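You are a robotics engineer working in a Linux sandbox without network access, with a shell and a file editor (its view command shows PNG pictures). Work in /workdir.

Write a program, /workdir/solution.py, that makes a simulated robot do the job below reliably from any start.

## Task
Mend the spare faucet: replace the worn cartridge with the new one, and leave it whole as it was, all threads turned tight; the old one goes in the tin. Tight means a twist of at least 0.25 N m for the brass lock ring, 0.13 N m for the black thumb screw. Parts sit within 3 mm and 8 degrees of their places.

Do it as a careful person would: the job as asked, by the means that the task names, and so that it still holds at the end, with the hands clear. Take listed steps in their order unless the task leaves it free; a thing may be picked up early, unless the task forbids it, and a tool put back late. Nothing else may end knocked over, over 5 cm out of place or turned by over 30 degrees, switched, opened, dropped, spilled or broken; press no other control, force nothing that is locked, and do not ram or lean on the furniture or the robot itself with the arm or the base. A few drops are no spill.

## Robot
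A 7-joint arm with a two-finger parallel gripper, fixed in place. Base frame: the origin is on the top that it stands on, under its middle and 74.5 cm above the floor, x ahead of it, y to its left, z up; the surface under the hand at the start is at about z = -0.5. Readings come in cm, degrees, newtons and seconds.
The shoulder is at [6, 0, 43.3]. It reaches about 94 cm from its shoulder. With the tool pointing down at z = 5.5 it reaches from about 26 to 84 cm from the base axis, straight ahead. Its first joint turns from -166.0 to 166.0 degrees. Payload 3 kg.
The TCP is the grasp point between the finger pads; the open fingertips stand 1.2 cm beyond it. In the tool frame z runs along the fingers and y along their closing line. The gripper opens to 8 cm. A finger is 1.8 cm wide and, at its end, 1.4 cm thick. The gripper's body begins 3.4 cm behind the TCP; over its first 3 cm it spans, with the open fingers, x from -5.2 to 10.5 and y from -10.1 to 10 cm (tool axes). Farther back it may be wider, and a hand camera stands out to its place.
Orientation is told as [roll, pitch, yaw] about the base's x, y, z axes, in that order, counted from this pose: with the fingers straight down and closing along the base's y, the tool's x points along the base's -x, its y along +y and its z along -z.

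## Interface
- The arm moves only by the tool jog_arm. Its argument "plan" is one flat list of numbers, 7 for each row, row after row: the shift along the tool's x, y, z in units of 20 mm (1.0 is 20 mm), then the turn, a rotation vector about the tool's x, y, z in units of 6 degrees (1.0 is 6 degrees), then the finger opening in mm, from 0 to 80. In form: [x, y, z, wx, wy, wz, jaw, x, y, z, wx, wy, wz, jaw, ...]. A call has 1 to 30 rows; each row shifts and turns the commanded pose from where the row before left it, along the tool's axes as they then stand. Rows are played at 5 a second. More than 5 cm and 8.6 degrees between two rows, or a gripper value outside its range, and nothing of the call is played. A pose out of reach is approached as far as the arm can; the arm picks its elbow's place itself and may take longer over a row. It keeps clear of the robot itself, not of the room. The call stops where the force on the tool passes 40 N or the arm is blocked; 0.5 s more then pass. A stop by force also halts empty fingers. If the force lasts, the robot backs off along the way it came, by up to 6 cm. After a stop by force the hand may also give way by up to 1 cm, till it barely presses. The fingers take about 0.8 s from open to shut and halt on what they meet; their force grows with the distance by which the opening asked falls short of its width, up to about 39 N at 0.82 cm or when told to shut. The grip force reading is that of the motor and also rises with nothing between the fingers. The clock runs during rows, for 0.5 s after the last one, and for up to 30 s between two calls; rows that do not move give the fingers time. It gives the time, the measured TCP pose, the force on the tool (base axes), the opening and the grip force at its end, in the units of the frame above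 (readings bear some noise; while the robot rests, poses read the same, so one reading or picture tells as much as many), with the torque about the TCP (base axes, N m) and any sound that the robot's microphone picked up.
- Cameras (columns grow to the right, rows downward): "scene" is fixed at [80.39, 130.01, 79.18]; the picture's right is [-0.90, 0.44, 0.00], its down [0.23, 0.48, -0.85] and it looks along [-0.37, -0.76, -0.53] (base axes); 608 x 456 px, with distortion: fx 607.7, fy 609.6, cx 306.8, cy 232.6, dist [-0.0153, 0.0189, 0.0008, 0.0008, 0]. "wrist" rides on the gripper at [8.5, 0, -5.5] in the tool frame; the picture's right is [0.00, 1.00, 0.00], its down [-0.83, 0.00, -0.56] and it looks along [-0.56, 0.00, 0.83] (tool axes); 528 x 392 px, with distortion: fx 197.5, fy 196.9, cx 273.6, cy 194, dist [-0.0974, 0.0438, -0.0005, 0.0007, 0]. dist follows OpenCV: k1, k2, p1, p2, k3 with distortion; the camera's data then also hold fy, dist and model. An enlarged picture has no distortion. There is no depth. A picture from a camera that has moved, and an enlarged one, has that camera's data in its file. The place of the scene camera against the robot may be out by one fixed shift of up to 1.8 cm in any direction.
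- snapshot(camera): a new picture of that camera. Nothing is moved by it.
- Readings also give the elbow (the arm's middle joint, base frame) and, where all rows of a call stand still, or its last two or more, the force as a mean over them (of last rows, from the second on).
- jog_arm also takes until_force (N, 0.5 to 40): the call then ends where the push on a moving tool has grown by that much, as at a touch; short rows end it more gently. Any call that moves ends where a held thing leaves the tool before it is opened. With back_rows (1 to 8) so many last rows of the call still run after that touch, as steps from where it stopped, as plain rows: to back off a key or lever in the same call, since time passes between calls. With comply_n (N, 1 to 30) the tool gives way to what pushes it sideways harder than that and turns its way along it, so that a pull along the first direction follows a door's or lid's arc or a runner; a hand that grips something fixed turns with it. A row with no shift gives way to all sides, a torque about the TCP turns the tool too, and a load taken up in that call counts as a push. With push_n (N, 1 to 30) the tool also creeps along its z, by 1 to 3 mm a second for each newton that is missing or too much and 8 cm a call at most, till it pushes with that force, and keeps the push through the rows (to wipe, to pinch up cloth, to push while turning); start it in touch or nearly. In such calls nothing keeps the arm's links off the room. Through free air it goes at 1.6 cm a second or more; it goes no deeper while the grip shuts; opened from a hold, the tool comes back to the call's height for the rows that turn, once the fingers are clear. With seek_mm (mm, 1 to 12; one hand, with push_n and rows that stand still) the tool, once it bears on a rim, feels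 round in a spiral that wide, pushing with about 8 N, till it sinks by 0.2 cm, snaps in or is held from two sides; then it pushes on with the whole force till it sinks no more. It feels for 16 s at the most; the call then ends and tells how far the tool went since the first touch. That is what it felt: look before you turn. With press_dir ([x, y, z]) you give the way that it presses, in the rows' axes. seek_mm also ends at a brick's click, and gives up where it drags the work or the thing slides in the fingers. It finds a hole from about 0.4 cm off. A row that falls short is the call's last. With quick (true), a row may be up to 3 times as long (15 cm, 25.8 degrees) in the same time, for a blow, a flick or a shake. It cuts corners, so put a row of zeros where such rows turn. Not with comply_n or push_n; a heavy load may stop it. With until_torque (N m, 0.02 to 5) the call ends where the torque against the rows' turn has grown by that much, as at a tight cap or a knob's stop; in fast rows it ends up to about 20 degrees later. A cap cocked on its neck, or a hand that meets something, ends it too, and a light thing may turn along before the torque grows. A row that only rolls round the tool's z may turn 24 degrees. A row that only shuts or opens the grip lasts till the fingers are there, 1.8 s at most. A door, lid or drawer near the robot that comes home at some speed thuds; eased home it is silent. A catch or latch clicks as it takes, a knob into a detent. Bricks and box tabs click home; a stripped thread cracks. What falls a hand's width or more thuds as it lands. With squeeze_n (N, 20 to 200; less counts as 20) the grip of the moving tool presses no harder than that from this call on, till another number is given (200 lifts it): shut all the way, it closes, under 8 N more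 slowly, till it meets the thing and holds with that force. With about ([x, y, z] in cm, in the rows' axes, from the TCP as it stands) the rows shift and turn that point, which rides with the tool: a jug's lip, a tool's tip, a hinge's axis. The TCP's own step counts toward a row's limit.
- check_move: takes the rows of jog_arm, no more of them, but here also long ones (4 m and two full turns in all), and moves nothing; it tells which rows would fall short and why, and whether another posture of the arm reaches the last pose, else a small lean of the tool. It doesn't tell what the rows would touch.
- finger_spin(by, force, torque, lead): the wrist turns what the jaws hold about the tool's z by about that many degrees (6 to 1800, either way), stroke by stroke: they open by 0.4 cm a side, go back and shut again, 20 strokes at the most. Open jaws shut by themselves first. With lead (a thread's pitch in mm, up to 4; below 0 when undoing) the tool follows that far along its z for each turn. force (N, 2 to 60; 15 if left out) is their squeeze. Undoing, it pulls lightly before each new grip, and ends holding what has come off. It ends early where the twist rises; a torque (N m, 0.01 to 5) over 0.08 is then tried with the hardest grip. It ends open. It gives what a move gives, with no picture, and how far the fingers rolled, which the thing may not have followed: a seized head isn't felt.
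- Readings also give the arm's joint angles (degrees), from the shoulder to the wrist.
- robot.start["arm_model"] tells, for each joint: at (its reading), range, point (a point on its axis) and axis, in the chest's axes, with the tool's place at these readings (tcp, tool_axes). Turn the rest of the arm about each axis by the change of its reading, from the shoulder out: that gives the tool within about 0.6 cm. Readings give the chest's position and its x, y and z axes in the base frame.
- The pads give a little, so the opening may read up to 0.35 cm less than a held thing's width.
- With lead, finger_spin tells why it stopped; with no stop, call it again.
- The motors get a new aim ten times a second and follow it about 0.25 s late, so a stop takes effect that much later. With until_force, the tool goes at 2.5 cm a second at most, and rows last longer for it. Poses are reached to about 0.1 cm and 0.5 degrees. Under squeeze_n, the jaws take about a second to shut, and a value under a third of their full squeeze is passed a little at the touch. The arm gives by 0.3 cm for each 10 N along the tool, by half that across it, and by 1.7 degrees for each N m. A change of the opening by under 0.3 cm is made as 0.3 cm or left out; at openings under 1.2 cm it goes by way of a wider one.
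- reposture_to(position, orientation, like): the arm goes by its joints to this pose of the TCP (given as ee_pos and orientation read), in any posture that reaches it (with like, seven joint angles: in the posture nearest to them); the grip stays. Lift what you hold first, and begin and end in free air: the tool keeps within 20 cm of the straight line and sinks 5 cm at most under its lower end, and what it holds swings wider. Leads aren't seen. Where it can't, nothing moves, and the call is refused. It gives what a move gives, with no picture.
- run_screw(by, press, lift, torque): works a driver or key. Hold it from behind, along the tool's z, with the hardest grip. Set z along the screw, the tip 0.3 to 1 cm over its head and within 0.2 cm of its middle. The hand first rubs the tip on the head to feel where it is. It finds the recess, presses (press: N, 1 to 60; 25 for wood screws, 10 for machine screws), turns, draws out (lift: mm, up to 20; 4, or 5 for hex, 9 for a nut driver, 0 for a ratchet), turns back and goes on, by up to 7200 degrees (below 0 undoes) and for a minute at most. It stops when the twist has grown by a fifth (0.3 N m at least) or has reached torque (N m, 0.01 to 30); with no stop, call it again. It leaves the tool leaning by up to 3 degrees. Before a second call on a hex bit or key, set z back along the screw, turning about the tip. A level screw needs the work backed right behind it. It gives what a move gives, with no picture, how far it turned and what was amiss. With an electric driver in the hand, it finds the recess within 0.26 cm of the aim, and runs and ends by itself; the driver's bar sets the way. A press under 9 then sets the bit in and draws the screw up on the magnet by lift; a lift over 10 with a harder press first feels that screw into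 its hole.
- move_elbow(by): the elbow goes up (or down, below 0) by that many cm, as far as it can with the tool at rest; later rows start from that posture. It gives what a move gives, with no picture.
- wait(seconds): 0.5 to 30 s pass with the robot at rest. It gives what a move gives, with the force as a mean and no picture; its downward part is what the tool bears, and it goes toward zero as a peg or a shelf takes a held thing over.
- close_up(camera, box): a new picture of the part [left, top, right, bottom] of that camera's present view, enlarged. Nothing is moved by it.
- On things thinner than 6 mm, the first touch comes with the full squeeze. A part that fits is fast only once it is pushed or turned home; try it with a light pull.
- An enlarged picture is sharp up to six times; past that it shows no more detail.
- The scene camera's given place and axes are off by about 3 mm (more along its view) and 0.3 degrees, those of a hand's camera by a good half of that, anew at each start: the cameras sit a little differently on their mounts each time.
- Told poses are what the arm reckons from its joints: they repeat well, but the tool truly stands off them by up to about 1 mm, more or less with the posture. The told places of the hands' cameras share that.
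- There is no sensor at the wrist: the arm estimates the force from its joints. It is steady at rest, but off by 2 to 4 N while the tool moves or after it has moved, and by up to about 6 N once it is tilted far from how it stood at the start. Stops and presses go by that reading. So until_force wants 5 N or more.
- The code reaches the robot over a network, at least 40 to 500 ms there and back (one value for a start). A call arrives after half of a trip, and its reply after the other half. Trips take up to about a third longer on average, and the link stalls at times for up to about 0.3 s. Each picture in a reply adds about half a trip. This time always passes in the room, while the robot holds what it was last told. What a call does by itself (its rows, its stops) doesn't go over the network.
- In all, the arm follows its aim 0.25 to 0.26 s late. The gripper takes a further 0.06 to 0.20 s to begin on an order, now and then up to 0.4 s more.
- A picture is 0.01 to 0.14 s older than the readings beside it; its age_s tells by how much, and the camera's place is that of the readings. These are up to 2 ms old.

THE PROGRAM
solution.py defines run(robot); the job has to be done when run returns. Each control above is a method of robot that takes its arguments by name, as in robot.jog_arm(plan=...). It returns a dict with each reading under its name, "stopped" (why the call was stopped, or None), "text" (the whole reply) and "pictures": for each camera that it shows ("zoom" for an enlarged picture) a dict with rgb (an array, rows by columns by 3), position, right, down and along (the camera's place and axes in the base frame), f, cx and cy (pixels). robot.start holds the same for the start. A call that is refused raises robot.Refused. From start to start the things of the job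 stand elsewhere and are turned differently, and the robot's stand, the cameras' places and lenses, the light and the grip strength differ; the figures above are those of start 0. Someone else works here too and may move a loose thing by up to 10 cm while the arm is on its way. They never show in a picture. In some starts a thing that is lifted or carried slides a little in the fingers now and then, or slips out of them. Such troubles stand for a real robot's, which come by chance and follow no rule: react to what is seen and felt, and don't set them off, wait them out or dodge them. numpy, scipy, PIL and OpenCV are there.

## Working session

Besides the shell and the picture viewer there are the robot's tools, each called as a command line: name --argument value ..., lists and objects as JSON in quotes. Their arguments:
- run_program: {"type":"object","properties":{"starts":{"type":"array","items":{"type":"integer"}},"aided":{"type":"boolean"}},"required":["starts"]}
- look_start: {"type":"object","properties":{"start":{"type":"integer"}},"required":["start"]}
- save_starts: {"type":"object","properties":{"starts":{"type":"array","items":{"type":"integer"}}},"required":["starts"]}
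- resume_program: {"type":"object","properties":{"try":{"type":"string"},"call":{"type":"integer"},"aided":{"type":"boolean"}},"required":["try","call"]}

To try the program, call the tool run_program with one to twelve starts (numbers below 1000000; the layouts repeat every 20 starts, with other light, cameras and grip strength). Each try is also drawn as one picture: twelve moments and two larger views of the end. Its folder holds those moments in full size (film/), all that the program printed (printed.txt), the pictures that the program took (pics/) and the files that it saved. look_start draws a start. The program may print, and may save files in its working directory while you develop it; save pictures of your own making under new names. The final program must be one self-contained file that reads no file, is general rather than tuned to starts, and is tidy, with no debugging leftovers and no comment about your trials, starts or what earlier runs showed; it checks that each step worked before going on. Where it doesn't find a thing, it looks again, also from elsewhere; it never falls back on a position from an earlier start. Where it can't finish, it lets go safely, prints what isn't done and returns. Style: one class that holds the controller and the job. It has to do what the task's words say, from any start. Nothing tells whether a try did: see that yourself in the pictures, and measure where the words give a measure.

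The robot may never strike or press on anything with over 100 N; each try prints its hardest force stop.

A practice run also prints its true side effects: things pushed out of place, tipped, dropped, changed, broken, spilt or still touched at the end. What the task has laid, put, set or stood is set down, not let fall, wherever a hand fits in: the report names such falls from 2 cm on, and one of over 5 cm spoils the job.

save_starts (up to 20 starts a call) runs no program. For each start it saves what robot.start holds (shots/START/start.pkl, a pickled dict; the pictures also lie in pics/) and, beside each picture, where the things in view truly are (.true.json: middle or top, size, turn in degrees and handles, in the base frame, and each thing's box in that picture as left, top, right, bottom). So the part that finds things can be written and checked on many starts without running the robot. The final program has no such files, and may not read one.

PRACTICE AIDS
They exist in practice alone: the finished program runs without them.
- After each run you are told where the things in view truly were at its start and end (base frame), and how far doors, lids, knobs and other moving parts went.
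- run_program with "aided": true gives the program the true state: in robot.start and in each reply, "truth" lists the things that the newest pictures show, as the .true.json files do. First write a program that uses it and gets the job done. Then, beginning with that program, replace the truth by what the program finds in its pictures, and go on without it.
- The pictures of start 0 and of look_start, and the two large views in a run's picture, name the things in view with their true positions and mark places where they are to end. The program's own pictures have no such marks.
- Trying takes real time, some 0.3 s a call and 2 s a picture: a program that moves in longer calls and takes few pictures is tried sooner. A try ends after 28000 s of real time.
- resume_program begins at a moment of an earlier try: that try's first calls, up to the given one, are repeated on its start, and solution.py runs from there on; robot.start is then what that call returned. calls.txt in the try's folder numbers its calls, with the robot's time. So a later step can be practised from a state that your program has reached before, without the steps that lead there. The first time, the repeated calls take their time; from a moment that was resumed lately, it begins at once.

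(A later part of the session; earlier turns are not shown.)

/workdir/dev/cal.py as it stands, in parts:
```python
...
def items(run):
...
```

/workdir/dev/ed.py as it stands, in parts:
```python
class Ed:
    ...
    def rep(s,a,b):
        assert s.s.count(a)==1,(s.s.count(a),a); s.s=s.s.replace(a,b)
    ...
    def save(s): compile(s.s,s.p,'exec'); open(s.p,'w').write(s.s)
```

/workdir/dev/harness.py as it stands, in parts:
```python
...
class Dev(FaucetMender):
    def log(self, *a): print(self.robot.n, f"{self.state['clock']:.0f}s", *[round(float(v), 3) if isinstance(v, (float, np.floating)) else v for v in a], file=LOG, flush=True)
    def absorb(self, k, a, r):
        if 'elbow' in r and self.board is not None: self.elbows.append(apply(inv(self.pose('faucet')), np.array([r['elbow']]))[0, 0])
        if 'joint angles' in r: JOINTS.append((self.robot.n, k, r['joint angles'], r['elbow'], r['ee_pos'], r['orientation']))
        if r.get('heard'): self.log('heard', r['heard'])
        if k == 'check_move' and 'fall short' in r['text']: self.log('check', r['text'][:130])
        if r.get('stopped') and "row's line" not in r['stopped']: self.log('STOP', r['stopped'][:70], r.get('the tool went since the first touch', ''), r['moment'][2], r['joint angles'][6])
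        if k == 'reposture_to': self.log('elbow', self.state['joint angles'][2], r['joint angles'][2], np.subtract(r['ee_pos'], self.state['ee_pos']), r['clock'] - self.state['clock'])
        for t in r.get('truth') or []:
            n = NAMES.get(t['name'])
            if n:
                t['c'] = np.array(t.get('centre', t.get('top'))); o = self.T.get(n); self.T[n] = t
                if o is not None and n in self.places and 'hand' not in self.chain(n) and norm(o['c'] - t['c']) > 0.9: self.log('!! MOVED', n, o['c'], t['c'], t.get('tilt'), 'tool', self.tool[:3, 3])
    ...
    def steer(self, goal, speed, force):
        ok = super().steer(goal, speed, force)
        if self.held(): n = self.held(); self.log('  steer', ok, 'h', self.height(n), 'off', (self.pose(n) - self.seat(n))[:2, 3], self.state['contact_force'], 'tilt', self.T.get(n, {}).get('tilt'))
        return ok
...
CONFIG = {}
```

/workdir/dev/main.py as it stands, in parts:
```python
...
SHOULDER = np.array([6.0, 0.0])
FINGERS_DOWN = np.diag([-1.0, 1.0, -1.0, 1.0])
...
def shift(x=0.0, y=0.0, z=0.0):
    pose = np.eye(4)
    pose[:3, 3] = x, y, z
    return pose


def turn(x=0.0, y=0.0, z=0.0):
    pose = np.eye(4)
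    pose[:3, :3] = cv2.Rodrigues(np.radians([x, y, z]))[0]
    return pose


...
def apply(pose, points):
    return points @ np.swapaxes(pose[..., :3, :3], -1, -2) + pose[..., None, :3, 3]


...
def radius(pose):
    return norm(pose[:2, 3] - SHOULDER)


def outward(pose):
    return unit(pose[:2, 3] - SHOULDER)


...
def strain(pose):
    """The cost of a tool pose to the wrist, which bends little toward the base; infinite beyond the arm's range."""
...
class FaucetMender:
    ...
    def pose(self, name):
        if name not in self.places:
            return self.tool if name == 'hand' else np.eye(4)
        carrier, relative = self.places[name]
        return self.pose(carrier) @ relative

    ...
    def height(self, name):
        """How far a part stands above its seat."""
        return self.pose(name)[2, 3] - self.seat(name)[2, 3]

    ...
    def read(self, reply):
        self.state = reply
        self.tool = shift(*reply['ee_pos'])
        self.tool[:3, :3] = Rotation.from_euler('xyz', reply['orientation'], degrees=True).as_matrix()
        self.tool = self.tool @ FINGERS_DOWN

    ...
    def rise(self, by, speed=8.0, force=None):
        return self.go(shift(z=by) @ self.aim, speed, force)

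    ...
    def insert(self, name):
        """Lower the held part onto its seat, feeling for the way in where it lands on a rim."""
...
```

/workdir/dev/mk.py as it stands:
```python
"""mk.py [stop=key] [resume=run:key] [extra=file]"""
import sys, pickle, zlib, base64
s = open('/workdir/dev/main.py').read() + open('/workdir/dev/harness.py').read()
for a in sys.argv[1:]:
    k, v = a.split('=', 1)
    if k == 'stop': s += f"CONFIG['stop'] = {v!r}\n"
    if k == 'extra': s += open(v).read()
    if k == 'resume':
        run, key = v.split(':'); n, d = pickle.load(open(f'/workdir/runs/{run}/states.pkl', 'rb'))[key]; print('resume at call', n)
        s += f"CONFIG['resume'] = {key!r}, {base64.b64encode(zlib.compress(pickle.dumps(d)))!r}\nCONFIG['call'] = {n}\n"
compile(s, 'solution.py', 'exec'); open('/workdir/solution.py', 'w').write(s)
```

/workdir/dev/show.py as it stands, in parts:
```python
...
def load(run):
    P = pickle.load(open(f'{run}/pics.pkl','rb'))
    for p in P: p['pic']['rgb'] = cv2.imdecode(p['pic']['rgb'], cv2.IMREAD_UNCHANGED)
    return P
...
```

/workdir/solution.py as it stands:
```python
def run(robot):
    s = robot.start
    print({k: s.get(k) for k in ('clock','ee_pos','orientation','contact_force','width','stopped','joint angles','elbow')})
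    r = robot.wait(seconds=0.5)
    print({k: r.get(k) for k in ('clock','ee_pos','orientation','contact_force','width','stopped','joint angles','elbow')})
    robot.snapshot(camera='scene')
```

resume_program --try "070_start130" --call 422 --aided true

```text
start 130: the program ran to its end; ended at 800 s after 2 calls; force stops 0; side effects: bt new is still touched; picture: runs/073_start130/film.png
truly, at the start (base frame, cm): new cartridge middle [11.0, 34.7, 3.6], turned -148.0 degrees; tap lever middle [8.9, 48.3, 13.5], turned -102.0 degrees; chrome dome middle [12.3, 47.6, 10.6], turned -102.0 degrees; black thumb screw middle [12.3, 47.6, 14.2], turned -110.0 degrees; scrap top [7.5, 70.5, 0.4], turned -102.0 degrees; spare faucet middle [9.1, 48.3, 5.1], turned -102.0 degrees
truly, at the end (base frame, cm): new cartridge middle [6.4, 34.6, 1.6], turned 124.0 degrees; tap lever middle [-3.7, 34.5, 1.4], turned -56.0 degrees; brass lock ring middle [-3.7, 42.9, 0.8], turned -87.0 degrees; chrome dome middle [1.9, 60.2, 1.4], turned -102.0 degrees; black thumb screw middle [-0.9, 36.4, 1.9], turned -139.0 degrees; worn cartridge middle [7.6, 70.7, 4.0], turned -148.0 degrees; scrap top [7.4, 70.6, 0.4], turned -102.0 degrees; spare faucet middle [9.0, 48.3, 5.1], turned -102.0 degrees; tap parts board middle [6.9, 48.8, -0.5], turned -102.0 degrees; tap leaflet middle [32.7, 36.3, 12.5], turned -104.0 degrees; tin middle [7.4, 70.6, 1.3], turned -102.0 degrees
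{'clock': 798.1, 'ee_pos': [8.08, 35.78, 2.33], 'orientation': [0.1, -19.6, -147.1], 'contact_force': [1.8, -2.3, 1.8], 'width': 2.28, 'stopped': "stopped in row 23: the force on the tool changed by as much as was asked; the commanded pose now lies on the row's line, as far along as the tool got", 'joint angles': [21.7, 57.0, 39.5, 139.2, -66.6, 28.6, -92.8], 'elbow': [31.89, 15.89, 55.2]}
{'clock': 799.4, 'ee_pos': [8.1, 35.78, 2.33], 'orientation': [0.1, -19.6, -147.2], 'contact_force': [1.8, -2.1, 1.0], 'width': 2.28, 'stopped': None, 'joint angles': [21.6, 57.0, 39.5, 139.2, -66.6, 28.6, -92.8], 'elbow': [31.89, 15.89, 55.2]}
```

```bash
cd /workdir && python3 - <<'EOF'
import glob
from PIL import Image
fs=[glob.glob(f'shots/{i}/pics/*scene*.png')[0] for i in range(20)]
W,H=380,285
im=Image.new('RGB',(W*5,H*4))
for i,f in enumerate(fs): im.paste(Image.open(f).convert('RGB').resize((W,H)),(W*(i%5),H*(i//5)))
im.save('m1.png')
EOF
python3 - <<'EOF'
import json,glob,collections
c=collections.Counter()
for f in glob.glob('/workdir/shots/*/pics/*.true.json'):
    d=json.load(open(f))
    for t in (d if isinstance(d,list) else d.get('things',[])): c[t['name']]+=1
print(c)
EOF
cat dev/fk.py | head -60
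```

```text
Counter({'new cartridge': 120, 'tap lever': 120, 'chrome dome': 120, 'black thumb screw': 120, 'scrap': 120, 'spare faucet': 100, 'tap parts board': 80, 'tap leaflet': 58, 'tin': 26})
import pickle,numpy as np
from scipy.spatial.transform import Rotation as R
M=pickle.load(open('/workdir/shots/29/start.pkl','rb'))['arm_model']
def fk(q):
    T=np.eye(4)
    for a,p,ax,qq in zip(M['at'],M['point'],M['axis'],q):
        r=R.from_rotvec(np.radians(qq-a)*np.array(ax)/np.linalg.norm(ax)).as_matrix(); G=np.eye(4); G[:3,:3]=r; G[:3,3]=np.array(p)-r@p; T=T@G
    E=np.eye(4); E[:3,:3]=np.array(M['tool_axes']).T; E[:3,3]=M['tcp']; T=T@E; T[2,3]+=43.3; return T
def err(T,G): return np.r_[G[:3,3]-T[:3,3],R.from_matrix(G[:3,:3]@T[:3,:3].T).as_rotvec(degrees=True)]
def ik(G,q):
    q=np.array(q,float)
    for _ in range(50):
        T=fk(q); J=np.array([err(T,fk(q+1e-3*d))/1e-3 for d in np.eye(7)]).T; q+=0.5*np.linalg.pinv(J)@err(T,G)
    return q
if __name__=='__main__':
    np.set_printoptions(suppress=True,precision=1,linewidth=200)
    for q in ([75.3, 13.6, -62.4, 151.9, 30.2, 24.7, 63.5],[89.6, -49.1, -66.6, 142.7, -47.2, 69.8, -119.6],[31.4, 32.9, -34.1, 99.2, 16.3, 51.3, -55.0],[52.3, -9.0, -38.7, 153.3, -10.0, 34.4, 72.4],[30,60,-30,60,30,60,0]):
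        q=np.array(q,float);G=fk(q)
        for k in range(4):
            d=np.clip(q[2],-15,15); q2=ik(G,q+d*np.array([1,0,-1,0,0,0,0])); e=err(G,fk((q+q2)/2)); print(q2,e[:3].round(2).tolist(),e[3:]); q=q2
        print()
```

View /workdir/m1.png

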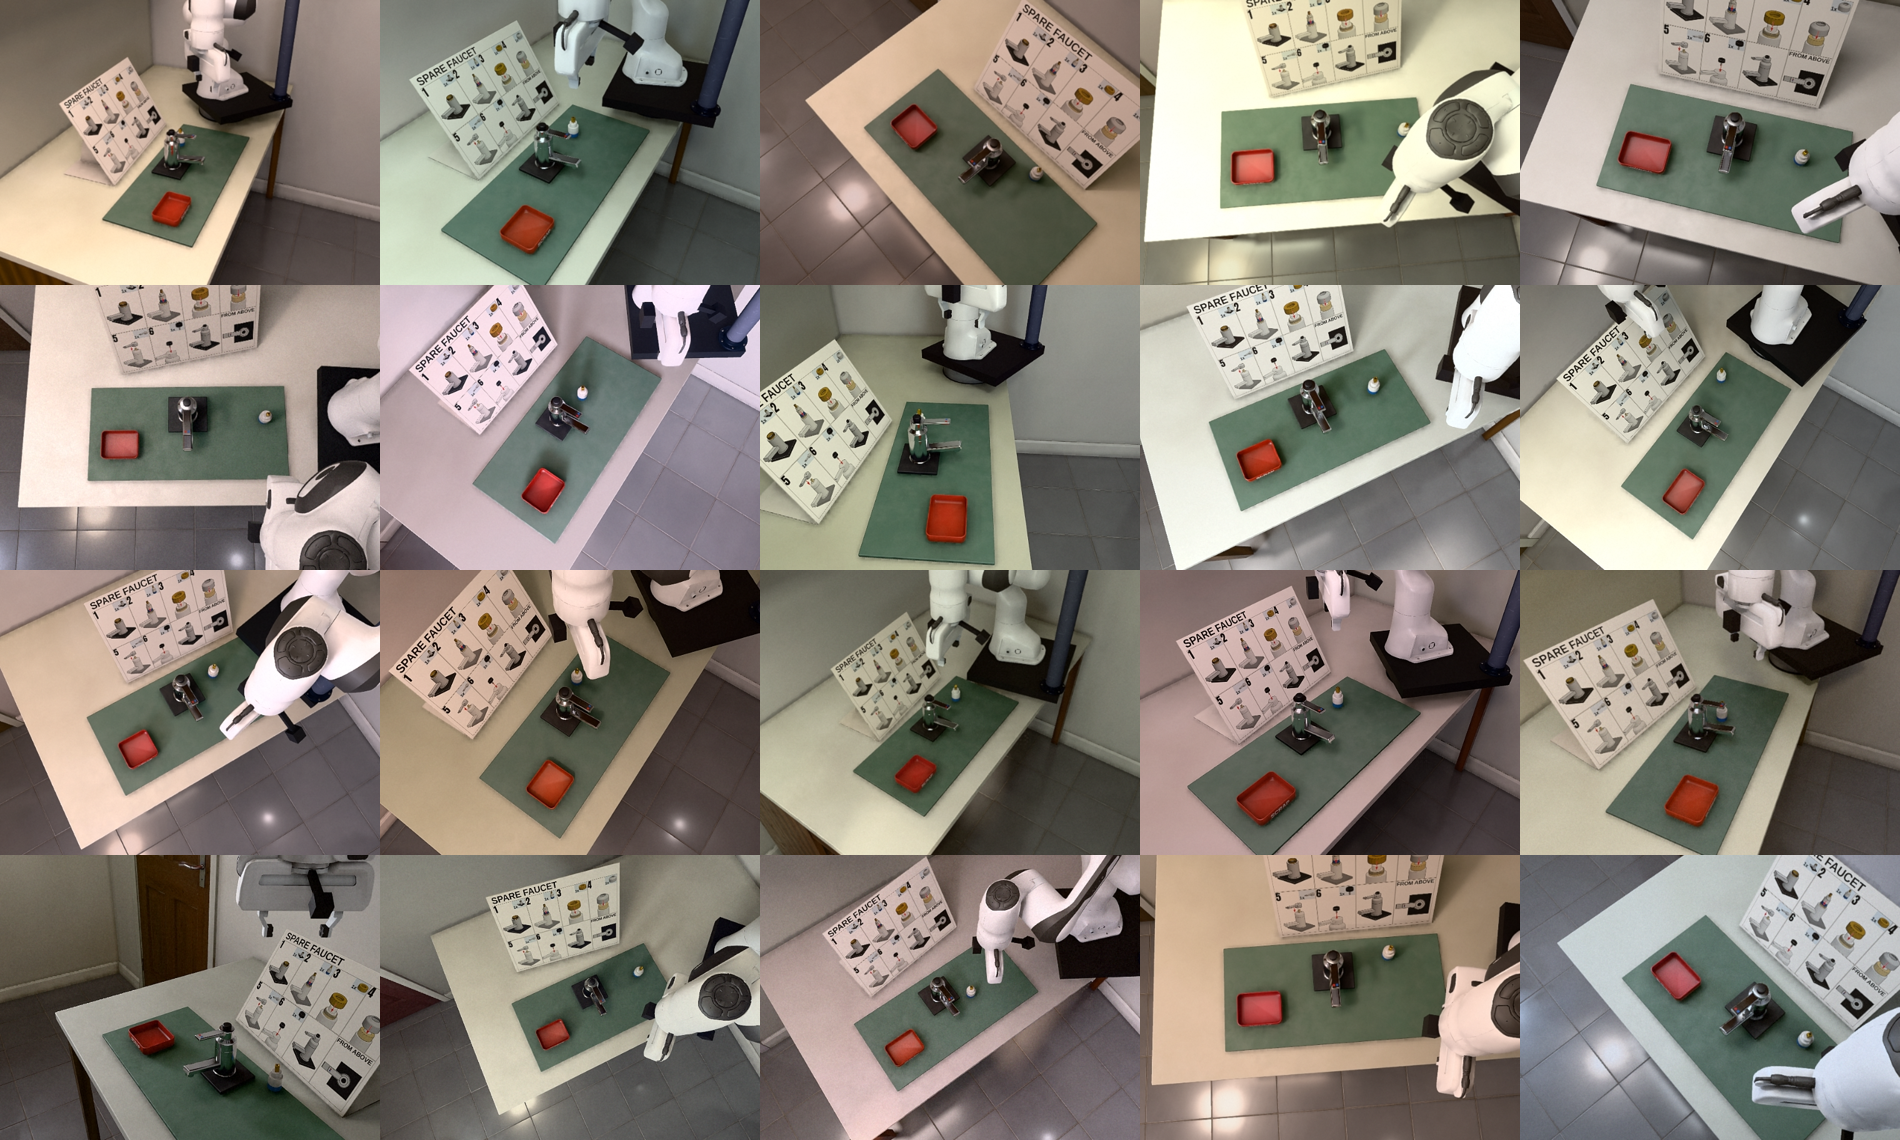

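```bash
cd /workdir && cat > dev/el.py <<'EOF'
import sys,glob,pickle,os,numpy as np
sys.path.insert(0,'dev')
from main import *
np.set_printoptions(suppress=True,precision=1,linewidth=200)
rows=[];tags=[]
for f in sorted(glob.glob('runs/*/joints.pkl')):
    d=os.path.dirname(f)
    try: S=pickle.load(open(d+'/states.pkl','rb'))
    except Exception as e: continue
    ks=[k for k in S if k!='survey']
    if not ks: continue
    board=S[ks[-1]][1]['board']
    for n,k,q,el,p,o in pickle.load(open(f,'rb')):
        T=shift(*p); T[:3,:3]=Rotation.from_euler('xyz',o,degrees=True).as_matrix(); T=T@FINGERS_DOWN
        x,y=outward(T); bend=1.3*(radius(T)-44)+1.2*T[2,3]-86*T[:2,2]@[x,y]; side=90*(T[:2,2]@[-y,x])
        e=apply(inv(board),np.array([el]))[0]; sh=apply(inv(board),np.array([[6,0,43.3]]))[0]
        rows.append([e[0],e[1],e[2],(np.array(el[:2])-SHOULDER)@[-y,x],bend,side,radius(T),T[2,3],*q,sh[0],(inv(board)@T)[0,3]]); tags.append((d[5:],n))
R=np.array(rows); pickle.dump((R,tags),open('dev/el.pkl','wb')); print(R.shape)
print('shoulder x in board', np.percentile(R[:,15],[0,10,50,90,100]))
seen=set()
for i in np.argsort(R[:,0]):
    if tags[i][0] in seen: continue
    seen.add(tags[i][0]); print(tags[i],R[i])
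    if len(seen)>16: break
T=shift(8.1,35.78,2.33); T[:3,:3]=Rotation.from_euler('xyz',[0.1,-19.6,-147.2],degrees=True).as_matrix(); T=T@FINGERS_DOWN
x,y=outward(T); print('130', 1.3*(radius(T)-44)+1.2*T[2,3]-86*T[:2,2]@[x,y], 90*(T[:2,2]@[-y,x]), strain(T), (np.array([31.89,15.89])-SHOULDER)@[-y,x], apply(inv(shift(6.9,48.8)@turn(z=168)),np.array([[31.89,15.89,55.2],[6,0,43]])))
EOF
python3 dev/el.py; python3 -c "
import pickle; M=pickle.load(open('/workdir/shots/29/start.pkl','rb'))['arm_model']; print(M)"
```

```text
(75816, 17)
shoulder x in board [-9.5 -6.3 -1.2  7.1  8.1]
('041_start50', 1190) [-39.6  41.5  53.1 -30.5  32.2  58.2  31.   24.  -15.   70.2  82.3 154.9 -40.8  64.  -92.8  -9.1   3.5]
('042_start4', 424) [ -29.1   40.6   48.5  -28.3   51.9   58.5   38.1    9.1  -18.7   70.5   53.4  120.2  -24.4   71.5 -127.2   -1.8    0.7]
('041_start52', 471) [ -25.4   29.9   57.9  -25.3   29.2   41.    32.2    7.     8.6   52.4   46.8  142.3  -34.1   43.  -124.7   -0.6    0.6]
('042_start2', 796) [ -24.3   45.3   54.5  -25.8   34.1   34.2   33.1    4.9  -38.4   58.4   46.2  136.1  -41.4   49.9 -126.7    3.5   -1. ]
('041_start54', 563) [ -22.6   47.9   55.2  -27.9   22.1   46.6   38.1    8.9  -60.2   58.8   53.2  140.1  -42.    38.1 -102.6    7.4   -2.6]
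('065_start50', 331) [ -22.2   26.8   64.1  -14.8   18.7   -0.1   48.    11.5   34.5   38.4   40.1  133.6  -59.5   27.8 -113.6   -8.8   -5.6]
('051_start89', 358) [ -21.8   26.4   65.5  -14.4  -19.7    0.5   22.5    6.8  -48.6   32.2   21.1  158.1 -127.4   13.6   26.1   -3.3   -8.8]
('052_start89', 359) [ -21.7   26.4   65.6  -14.3  -20.2    0.2   22.5    6.8  -48.7   32.1   21.3  158.2 -127.9   13.9   25.1   -3.3   -8.8]
('041_start49', 314) [ -21.4   26.6   65.7  -14.   -19.4    0.    22.6    7.   -48.4   31.6   20.7  158.2 -126.4   13.3   24.    -3.2   -8.9]
('053_start29', 392) [ -21.2   26.6   65.6  -14.   -19.3   -0.2   22.7    6.9  -48.3   31.8   21.   158.1 -126.2   13.7   24.6   -2.9   -8.8]
('051_start90', 265) [ -21.    26.4   64.7  -13.2   19.1    0.1   48.1   11.4   38.6   36.6   36.4  133.8  -54.7   25.6 -117.    -9.5   -5.5]
('033_start29', 287) [ -20.7   25.7   65.7  -13.1  -19.5   -0.    22.8    6.9  -44.8   31.4   18.4  157.4 -128.2   12.1   25.4   -3.1   -8.9]
('054_start10', 291) [ -20.4   26.5   64.9  -12.9   18.6   -0.2   48.1   11.4   39.6   36.    35.3  134.1  -54.5   24.7 -117.4   -9.    -5.5]
('045_start10', 275) [ -20.3   26.5   65.   -12.8   19.    -0.1   48.    11.4   39.9   35.9   35.2  134.1  -53.7   24.9 -117.4   -9.1   -5.5]
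('042_start5', 646) [ -20.2   18.6   50.1  -15.9   68.6   37.8   58.9    9.1  -37.7   66.4   42.2   85.8  -18.1   71.6 -132.9   -3.7   -5.1]
('053_start25', 694) [ -20.1   17.7   47.4  -16.3   74.4   49.4   57.2    9.   -35.8   71.2   41.8   79.2  -10.7   82.3 -135.3   -4.1   -3.4]
('053_start28', 1005) [ -20.    34.4   58.6  -15.1   32.8   -0.1   58.4   11.8   -2.6   49.4   42.2  113.6  -54.1   39.1 -121.2   -4.4   -5.5]
130 9.332809000620236 24.282699402029106 2.3445509038455605 -24.914508757730566 [[-31.3  27.   55.2]
 [ -9.3  47.9  43. ]]
{'at': [36.2, -30.73, 2.9, 157.51, 1.84, 53.23, 37.54], 'range': [[-164.0, 164.0], [-99.0, 99.0], [-164.0, 164.0], [6.0, 174.0], [-164.0, 164.0], [-33.0, 179.0], [-209.0, 119.0]], 'point': [[6.0, 0.0, 0.0], [6.0, 0.0, 0.0], [-7.03, -9.54, 27.17], [-1.56, -5.02, 31.38], [26.56, 16.96, 14.98], [26.56, 16.96, 14.98], [33.53, 22.32, 4.28]], 'axis': [[0.0, 0.0, 1.0], [-0.5906, 0.807, 0.0], [-0.4124, -0.3018, 0.8596], [-0.6249, 0.7803, -0.0258], [0.6346, 0.4884, -0.5989], [-0.61, 0.7924, -0.0002], [-0.0002, -0.0004, -1.0]], 'slides': [False, False, False, False, False, False, False], 'tcp': [33.53, 22.32, -5.72], 'tool_axes': [[-1.0, -0.0009, 0.0002], [-0.0009, 1.0, -0.0004], [-0.0002, -0.0004, -1.0]]}
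```

```bash
cd /workdir && cat > dev/probe4.py <<'EOF'
import numpy as np
from scipy.spatial.transform import Rotation
def run(robot):
    def show(r, t=''): print(t, *[r.get(k) for k in ('clock','ee_pos','orientation','contact_force','stopped','joint angles','elbow')])
    r = robot.jog_arm(plan=[0,0,0,0,0,0,36]); show(r)
    for i in range(4):
        r = robot.move_elbow(by=4); show(r, 'elbow'); print('   ', r['text'][:110].replace('\n', ' | '))
    R = Rotation.from_euler('xyz', r['orientation'], degrees=True).as_matrix() @ np.diag([-1, 1, -1])
    v = R.T @ np.array([0, 0, 0.5]) / 2
    for s in (1, 1, 1, 1, -1, -1, -1):
        show(robot.jog_arm(plan=[*map(float, s * v), 0, 0, 0, 36] * 8), s)
EOF
cp dev/probe4.py solution.py
```

```text
(no output)
```

resume_program --try "070_start130" --call 422

```text
start 130: the program ran to its end; ended at 822 s after 12 calls; force stops 0; side effects: none; picture: runs/074_start130/film.png
truly, at the start (base frame, cm): new cartridge middle [11.0, 34.7, 3.6], turned -148.0 degrees; tap lever middle [8.9, 48.3, 13.5], turned -102.0 degrees; chrome dome middle [12.3, 47.6, 10.6], turned -102.0 degrees; black thumb screw middle [12.3, 47.6, 14.2], turned -110.0 degrees; scrap top [7.5, 70.5, 0.4], turned -102.0 degrees; spare faucet middle [9.1, 48.3, 5.1], turned -102.0 degrees
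truly, at the end (base frame, cm): new cartridge middle [6.4, 34.6, 1.6], turned 123.0 degrees; tap lever middle [-3.7, 34.5, 1.4], turned -56.0 degrees; brass lock ring middle [-3.7, 42.9, 0.8], turned -87.0 degrees; chrome dome middle [1.9, 60.2, 1.4], turned -102.0 degrees; black thumb screw middle [-0.9, 36.4, 1.9], turned -139.0 degrees; worn cartridge middle [7.6, 70.7, 4.0], turned -148.0 degrees; scrap top [7.4, 70.6, 0.4], turned -102.0 degrees; spare faucet middle [9.0, 48.3, 5.1], turned -102.0 degrees; tap parts board middle [6.9, 48.8, -0.5], turned -102.0 degrees; tap leaflet middle [32.7, 36.3, 12.5], turned -104.0 degrees; tin middle [7.4, 70.6, 1.3], turned -102.0 degrees
 799.3 [8.08, 35.78, 2.32] [0.1, -19.6, -147.2] [2.0, -2.0, 1.1] None [21.6, 57.0, 39.5, 139.2, -66.6, 28.6, -92.8] [31.89, 15.89, 55.2]
elbow 800.7 [8.06, 35.77, 2.3] [0.1, -19.7, -147.2] [1.0, -2.4, 0.2] None [35.3, 48.8, 30.0, 141.7, -48.5, 18.0, -104.0] [26.91, 19.82, 58.69]
    clock: 800.7 | ee_pos: [8.06, 35.77, 2.3] | orientation: [0.1, -19.7, -147.2] | contact_force: [1.0, -2.4, 0.2] | mome
elbow 802.7 [8.06, 35.77, 2.31] [0.0, -19.7, -147.2] [1.9, -2.2, -0.4] None [60.2, 40.3, 18.2, 145.2, 8.7, 10.8, -145.8] [16.9, 24.2, 62.29]
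    clock: 802.7 | ee_pos: [8.06, 35.77, 2.31] | orientation: [0.0, -19.7, -147.2] | contact_force: [1.9, -2.2, -0.4] | mo
elbow 804.2 [8.05, 35.77, 2.31] [0.1, -19.7, -147.2] [1.8, -1.8, -0.4] None [70.8, 38.8, 12.7, 143.7, 30.9, 13.2, -162.2] [12.9, 25.21, 62.9]
    clock: 804.2 | ee_pos: [8.05, 35.77, 2.31] | orientation: [0.1, -19.7, -147.2] | contact_force: [1.8, -1.8, -0.4] | mo
elbow 805.3 [8.06, 35.76, 2.3] [0.1, -19.6, -147.2] [1.8, -1.9, -0.4] None [70.8, 38.8, 12.7, 143.7, 30.8, 13.2, -162.1] [12.8, 25.2, 62.89]
    clock: 805.3 | ee_pos: [8.06, 35.76, 2.3] | orientation: [0.1, -19.6, -147.2] | contact_force: [1.8, -1.9, -0.4] | mom
1 807.7 [8.07, 35.71, 6.33] [0.1, -19.6, -147.2] [1.0, -2.8, -1.0] None [71.1, 30.6, 12.5, 147.6, 29.4, 17.5, -159.5] [11.8, 22.4, 66.4]
1 810.1 [8.08, 35.65, 10.32] [0.1, -19.6, -147.1] [0.5, -3.6, 0.2] None [72.5, 22.3, 11.1, 150.6, 28.7, 22.8, -157.6] [10.31, 19.1, 69.5]
1 812.4 [8.07, 35.7, 14.3] [0.1, -19.6, -147.2] [0.7, -3.9, -0.3] None [72.4, 14.3, 10.9, 152.8, 26.4, 28.6, -154.5] [9.2, 15.41, 71.88]
1 814.8 [8.06, 35.68, 18.3] [0.1, -19.6, -147.2] [0.9, -2.7, 0.3] None [71.8, 6.3, 11.0, 154.2, 24.3, 35.0, -151.8] [8.09, 11.5, 73.8]
-1 817.1 [8.02, 35.69, 14.31] [0.1, -19.7, -147.2] [0.2, -2.2, 0.4] None [74.5, 14.2, 9.1, 152.7, 27.4, 28.9, -155.2] [8.9, 15.41, 71.88]
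-1 819.5 [8.01, 35.7, 10.31] [0.1, -19.7, -147.2] [1.2, -2.2, -1.5] None [73.0, 22.3, 10.8, 150.5, 29.1, 22.9, -157.8] [10.2, 19.1, 69.51]
-1 821.9 [8.05, 35.73, 6.32] [0.1, -19.7, -147.2] [0.3, -2.0, 0.3] None [71.4, 30.7, 12.3, 147.5, 29.7, 17.6, -159.7] [11.67, 22.38, 66.41]
```

```bash
cd /workdir && cat dev/ed.py && python3 - <<'EOF'
import sys; sys.path.insert(0,'dev')
import pickle, numpy as np
R,tags=pickle.load(open('dev/el.pkl','rb'))
np.set_printoptions(suppress=True,precision=1,linewidth=200)
seen=set()
for i in np.argsort(-R[:,0]):
    if tags[i][0] in seen: continue
    seen.add(tags[i][0]); print(tags[i],R[i])
    if len(seen)>6: break
from ed import Ed
e=Ed()
e.rep('''        for first in range(0, len(poses), 30):
            chunk = poses[first:first + 30]
            self.read(self.robot.jog_arm(plan=self.rows(chunk), **options))
''','''        count = 30 if max(pose[2, 2] for pose in poses) < -0.99 else 5  # a lean may swing the elbow out fast
        for first in range(0, len(poses), count):
            chunk = poses[first:first + count]
            self.tuck_elbow()
            self.read(self.robot.jog_arm(plan=self.rows(chunk), **options))
''')
e.rep('''    def play(self, poses, **options):
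''','''    def tuck_elbow(self):
        """Raise the elbow where it has swung far out beside the board, toward the wall or the camera's post."""
        if abs((self.state['elbow'] - self.board[:3, 3]) @ self.board[:3, 0]) > 23 and self.board_size[0] < np.inf:
            with suppress(self.robot.Refused):
                self.read(self.robot.move_elbow(by=5))

    def play(self, poses, **options):
''')
e.rep('''            if name == 'new':  # the arm gives against the seal, so this stops short of the bottom
                self.rise(-self.height(name) - 0.2, 0.4, part.push)
''','''            if name == 'new':
                self.push_home(name)
''')
e.rep('''    def insert(self, name):
''','''    def push_home(self, name):
        """Push the held cartridge down against its seal, in short steps that each make up for the arm's give."""
        home = shift(z=-self.height(name) - 0.2) @ self.tool
        for _ in range(25):
            gap, step = (self.tool - home)[2, 3], min(0.6, GIVE * (FIRM_PUSH - self.state['contact_force'][2]))
            if not (self.steer(shift(z=max(gap - step, 0)) @ home, 0.5, FIRM_PUSH) and 0.1 < step < gap):
                break

    def insert(self, name):
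''')
e.rep('''PLAY = 1.3          # how much wider than a part the fingers open
''','''PLAY = 1.3          # how much wider than a part the fingers open
GIVE = 0.03         # of the arm along the tool, for each newton
FIRM_PUSH = 36      # newtons; a little under the arm's own stop
''')
e.save()
EOF
cat dev/x6.py dev/x7.py dev/x52.py; python3 - <<'EOF'
s=open('/workdir/dev/harness.py').read()
s=s.replace("        if k == 'reposture_to':", "        if k == 'move_elbow': self.log('TUCK', apply(inv(self.board), np.array([self.state['elbow'], r['elbow']]))[:, 0], r['joint angles'], np.subtract(r['ee_pos'], self.state['ee_pos']))\n        if k == 'reposture_to':")
open('/workdir/dev/harness.py','w').write(s)
EOF
```

```text
class Ed:
    def __init__(s,p='/workdir/dev/main.py'): s.p=p; s.s=open(p).read()
    def rep(s,a,b):
        assert s.s.count(a)==1,(s.s.count(a),a); s.s=s.s.replace(a,b)
    def span(s,a,b,new):
        i=s.s.index(a); j=s.s.index(b,i); s.s=s.s[:i]+new+s.s[j:]
    def save(s): compile(s.s,s.p,'exec'); open(s.p,'w').write(s.s)
('041_start54', 521) [ 34.7  43.1  58.8  28.6  24.5   0.4  38.   27.3 -56.6 -62.2  81.7 153.2  70.1  69.   22.1   7.4  -2.4]
('041_start55', 900) [ 34.4  44.   57.6  26.4  10.7 -51.7  39.7  10.1 115.2  52.8 -51.1 145.   29.3  23.2  97.4   7.1  10.5]
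('047_start31', 644) [ 26.3  30.   41.6  21.3  77.5 -62.4  53.5  10.8 102.1  84.8 -57.   78.   17.1  95.2 -53.1   0.7  11. ]
('041_start49', 706) [ 24.2  31.6  58.   24.   32.5 -43.5  49.5  14.2  94.8  53.6 -57.  128.9  30.   37.4  92.6  -3.2   9.4]
('065_start54', 725) [ 23.4  23.9  49.1  13.9  92.1 -56.1  52.6  15.8  71.7  66.4 -29.4  74.1  -9.8 106.8 -35.3   7.6  11.1]
('064_start119', 845) [ 21.8  40.6  60.3  18.9  53.3 -51.7  45.6  12.9 106.7  47.1 -43.1 120.4   1.8  58.3 -44.1   0.8   5.7]
('049_start78', 804) [  19.6   36.4   60.4   16.   -25.     2.5   33.2    2.2   77.4   44.8  -24.5  142.1  131.5   19.6 -157.1   -3.7    8.7]
rng = np.random.default_rng()
CONFIG['drops'] = {'remove lever': rng.uniform(3, 6), 'remove dome': rng.uniform(5.5, 8), 'remove ring': rng.uniform(5, 7.5), 'discard worn': rng.uniform(4.5, 7), 'fit new': rng.uniform(0.8, 4), 'fasten ring': rng.uniform(0.8, 4), 'fit dome': rng.uniform(0.8, 4), 'fit lever': rng.uniform(0.8, 4)}
CONFIG['drops'] = {k: v for k, v in CONFIG['drops'].items() if rng.uniform() < 0.35}
CONFIG['most'] = 1700

rng = np.random.default_rng()
CONFIG['drops'] = {'remove lever': rng.uniform(2.6, 5), 'remove dome': rng.uniform(4, 7), 'remove ring': rng.uniform(3.5, 6.5), 'discard worn': rng.uniform(3.5, 6.5), 'fit new': rng.uniform(0.6, 3), 'fasten ring': rng.uniform(0.6, 3), 'fit dome': rng.uniform(0.6, 3), 'fit lever': rng.uniform(0.6, 3)}
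CONFIG['drops'] = {k: v for k, v in CONFIG['drops'].items() if rng.uniform() < (0.7 if k == 'remove lever' else 0.22)}
CONFIG['most'] = 1900
def _lose(j): j.note('ring', 'lost')
CONFIG['fasten ring'] = _lose
CONFIG['most'] = 1300
```

```bash
cd /workdir && python3 - <<'EOF'
import sys; sys.path.insert(0,'dev')
from ed import Ed
e=Ed()
e.rep('''        count = 30 if max(pose[2, 2] for pose in poses) < -0.99 else 5  # a lean may swing the elbow out fast
''','''        leaning = max(pose[2, 2] for pose in [self.aim, *poses]) > -0.99
        count = (10 if options else 5) if leaning else 30  # a lean may swing the elbow out within a few rows
''')
e.rep("> 23 and self.board_size","> 24 and self.board_size")
e.save()
EOF
cat > dev/x10.py <<'EOF'
rng = np.random.default_rng()
CONFIG['drops'] = {'remove dome': rng.uniform(4, 7), 'remove ring': rng.uniform(3.5, 6.5), 'fit new': rng.uniform(0.8, 3.5)}
CONFIG['drops'] = {k: v for k, v in CONFIG['drops'].items() if rng.uniform() < (1 if k == 'fit new' else 0.2)}
CONFIG['most'] = 1300
EOF
python3 dev/mk.py stop="fasten ring" extra=dev/x10.py; python3 - <<'EOF'
import pickle, numpy as np
R,tags=pickle.load(open('/workdir/dev/el.pkl','rb'))
d={}
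for r,t in zip(R,tags): d[int(t[0].split('start')[1])%20]=round(r[15],1)
print(sorted(d.items(), key=lambda kv: kv[1]))
EOF
```

```text
[(10, np.float64(-8.8)), (0, np.float64(-6.3)), (3, np.float64(-4.5)), (8, np.float64(-4.3)), (18, np.float64(-3.8)), (5, np.float64(-3.6)), (9, np.float64(-3.3)), (4, np.float64(-1.8)), (6, np.float64(-1.4)), (13, np.float64(-1.1)), (12, np.float64(-0.6)), (11, np.float64(0.7)), (19, np.float64(0.8)), (17, np.float64(3.1)), (2, np.float64(3.2)), (1, np.float64(3.3)), (7, np.float64(4.0)), (16, np.float64(6.4)), (15, np.float64(7.0)), (14, np.float64(7.6))]
```

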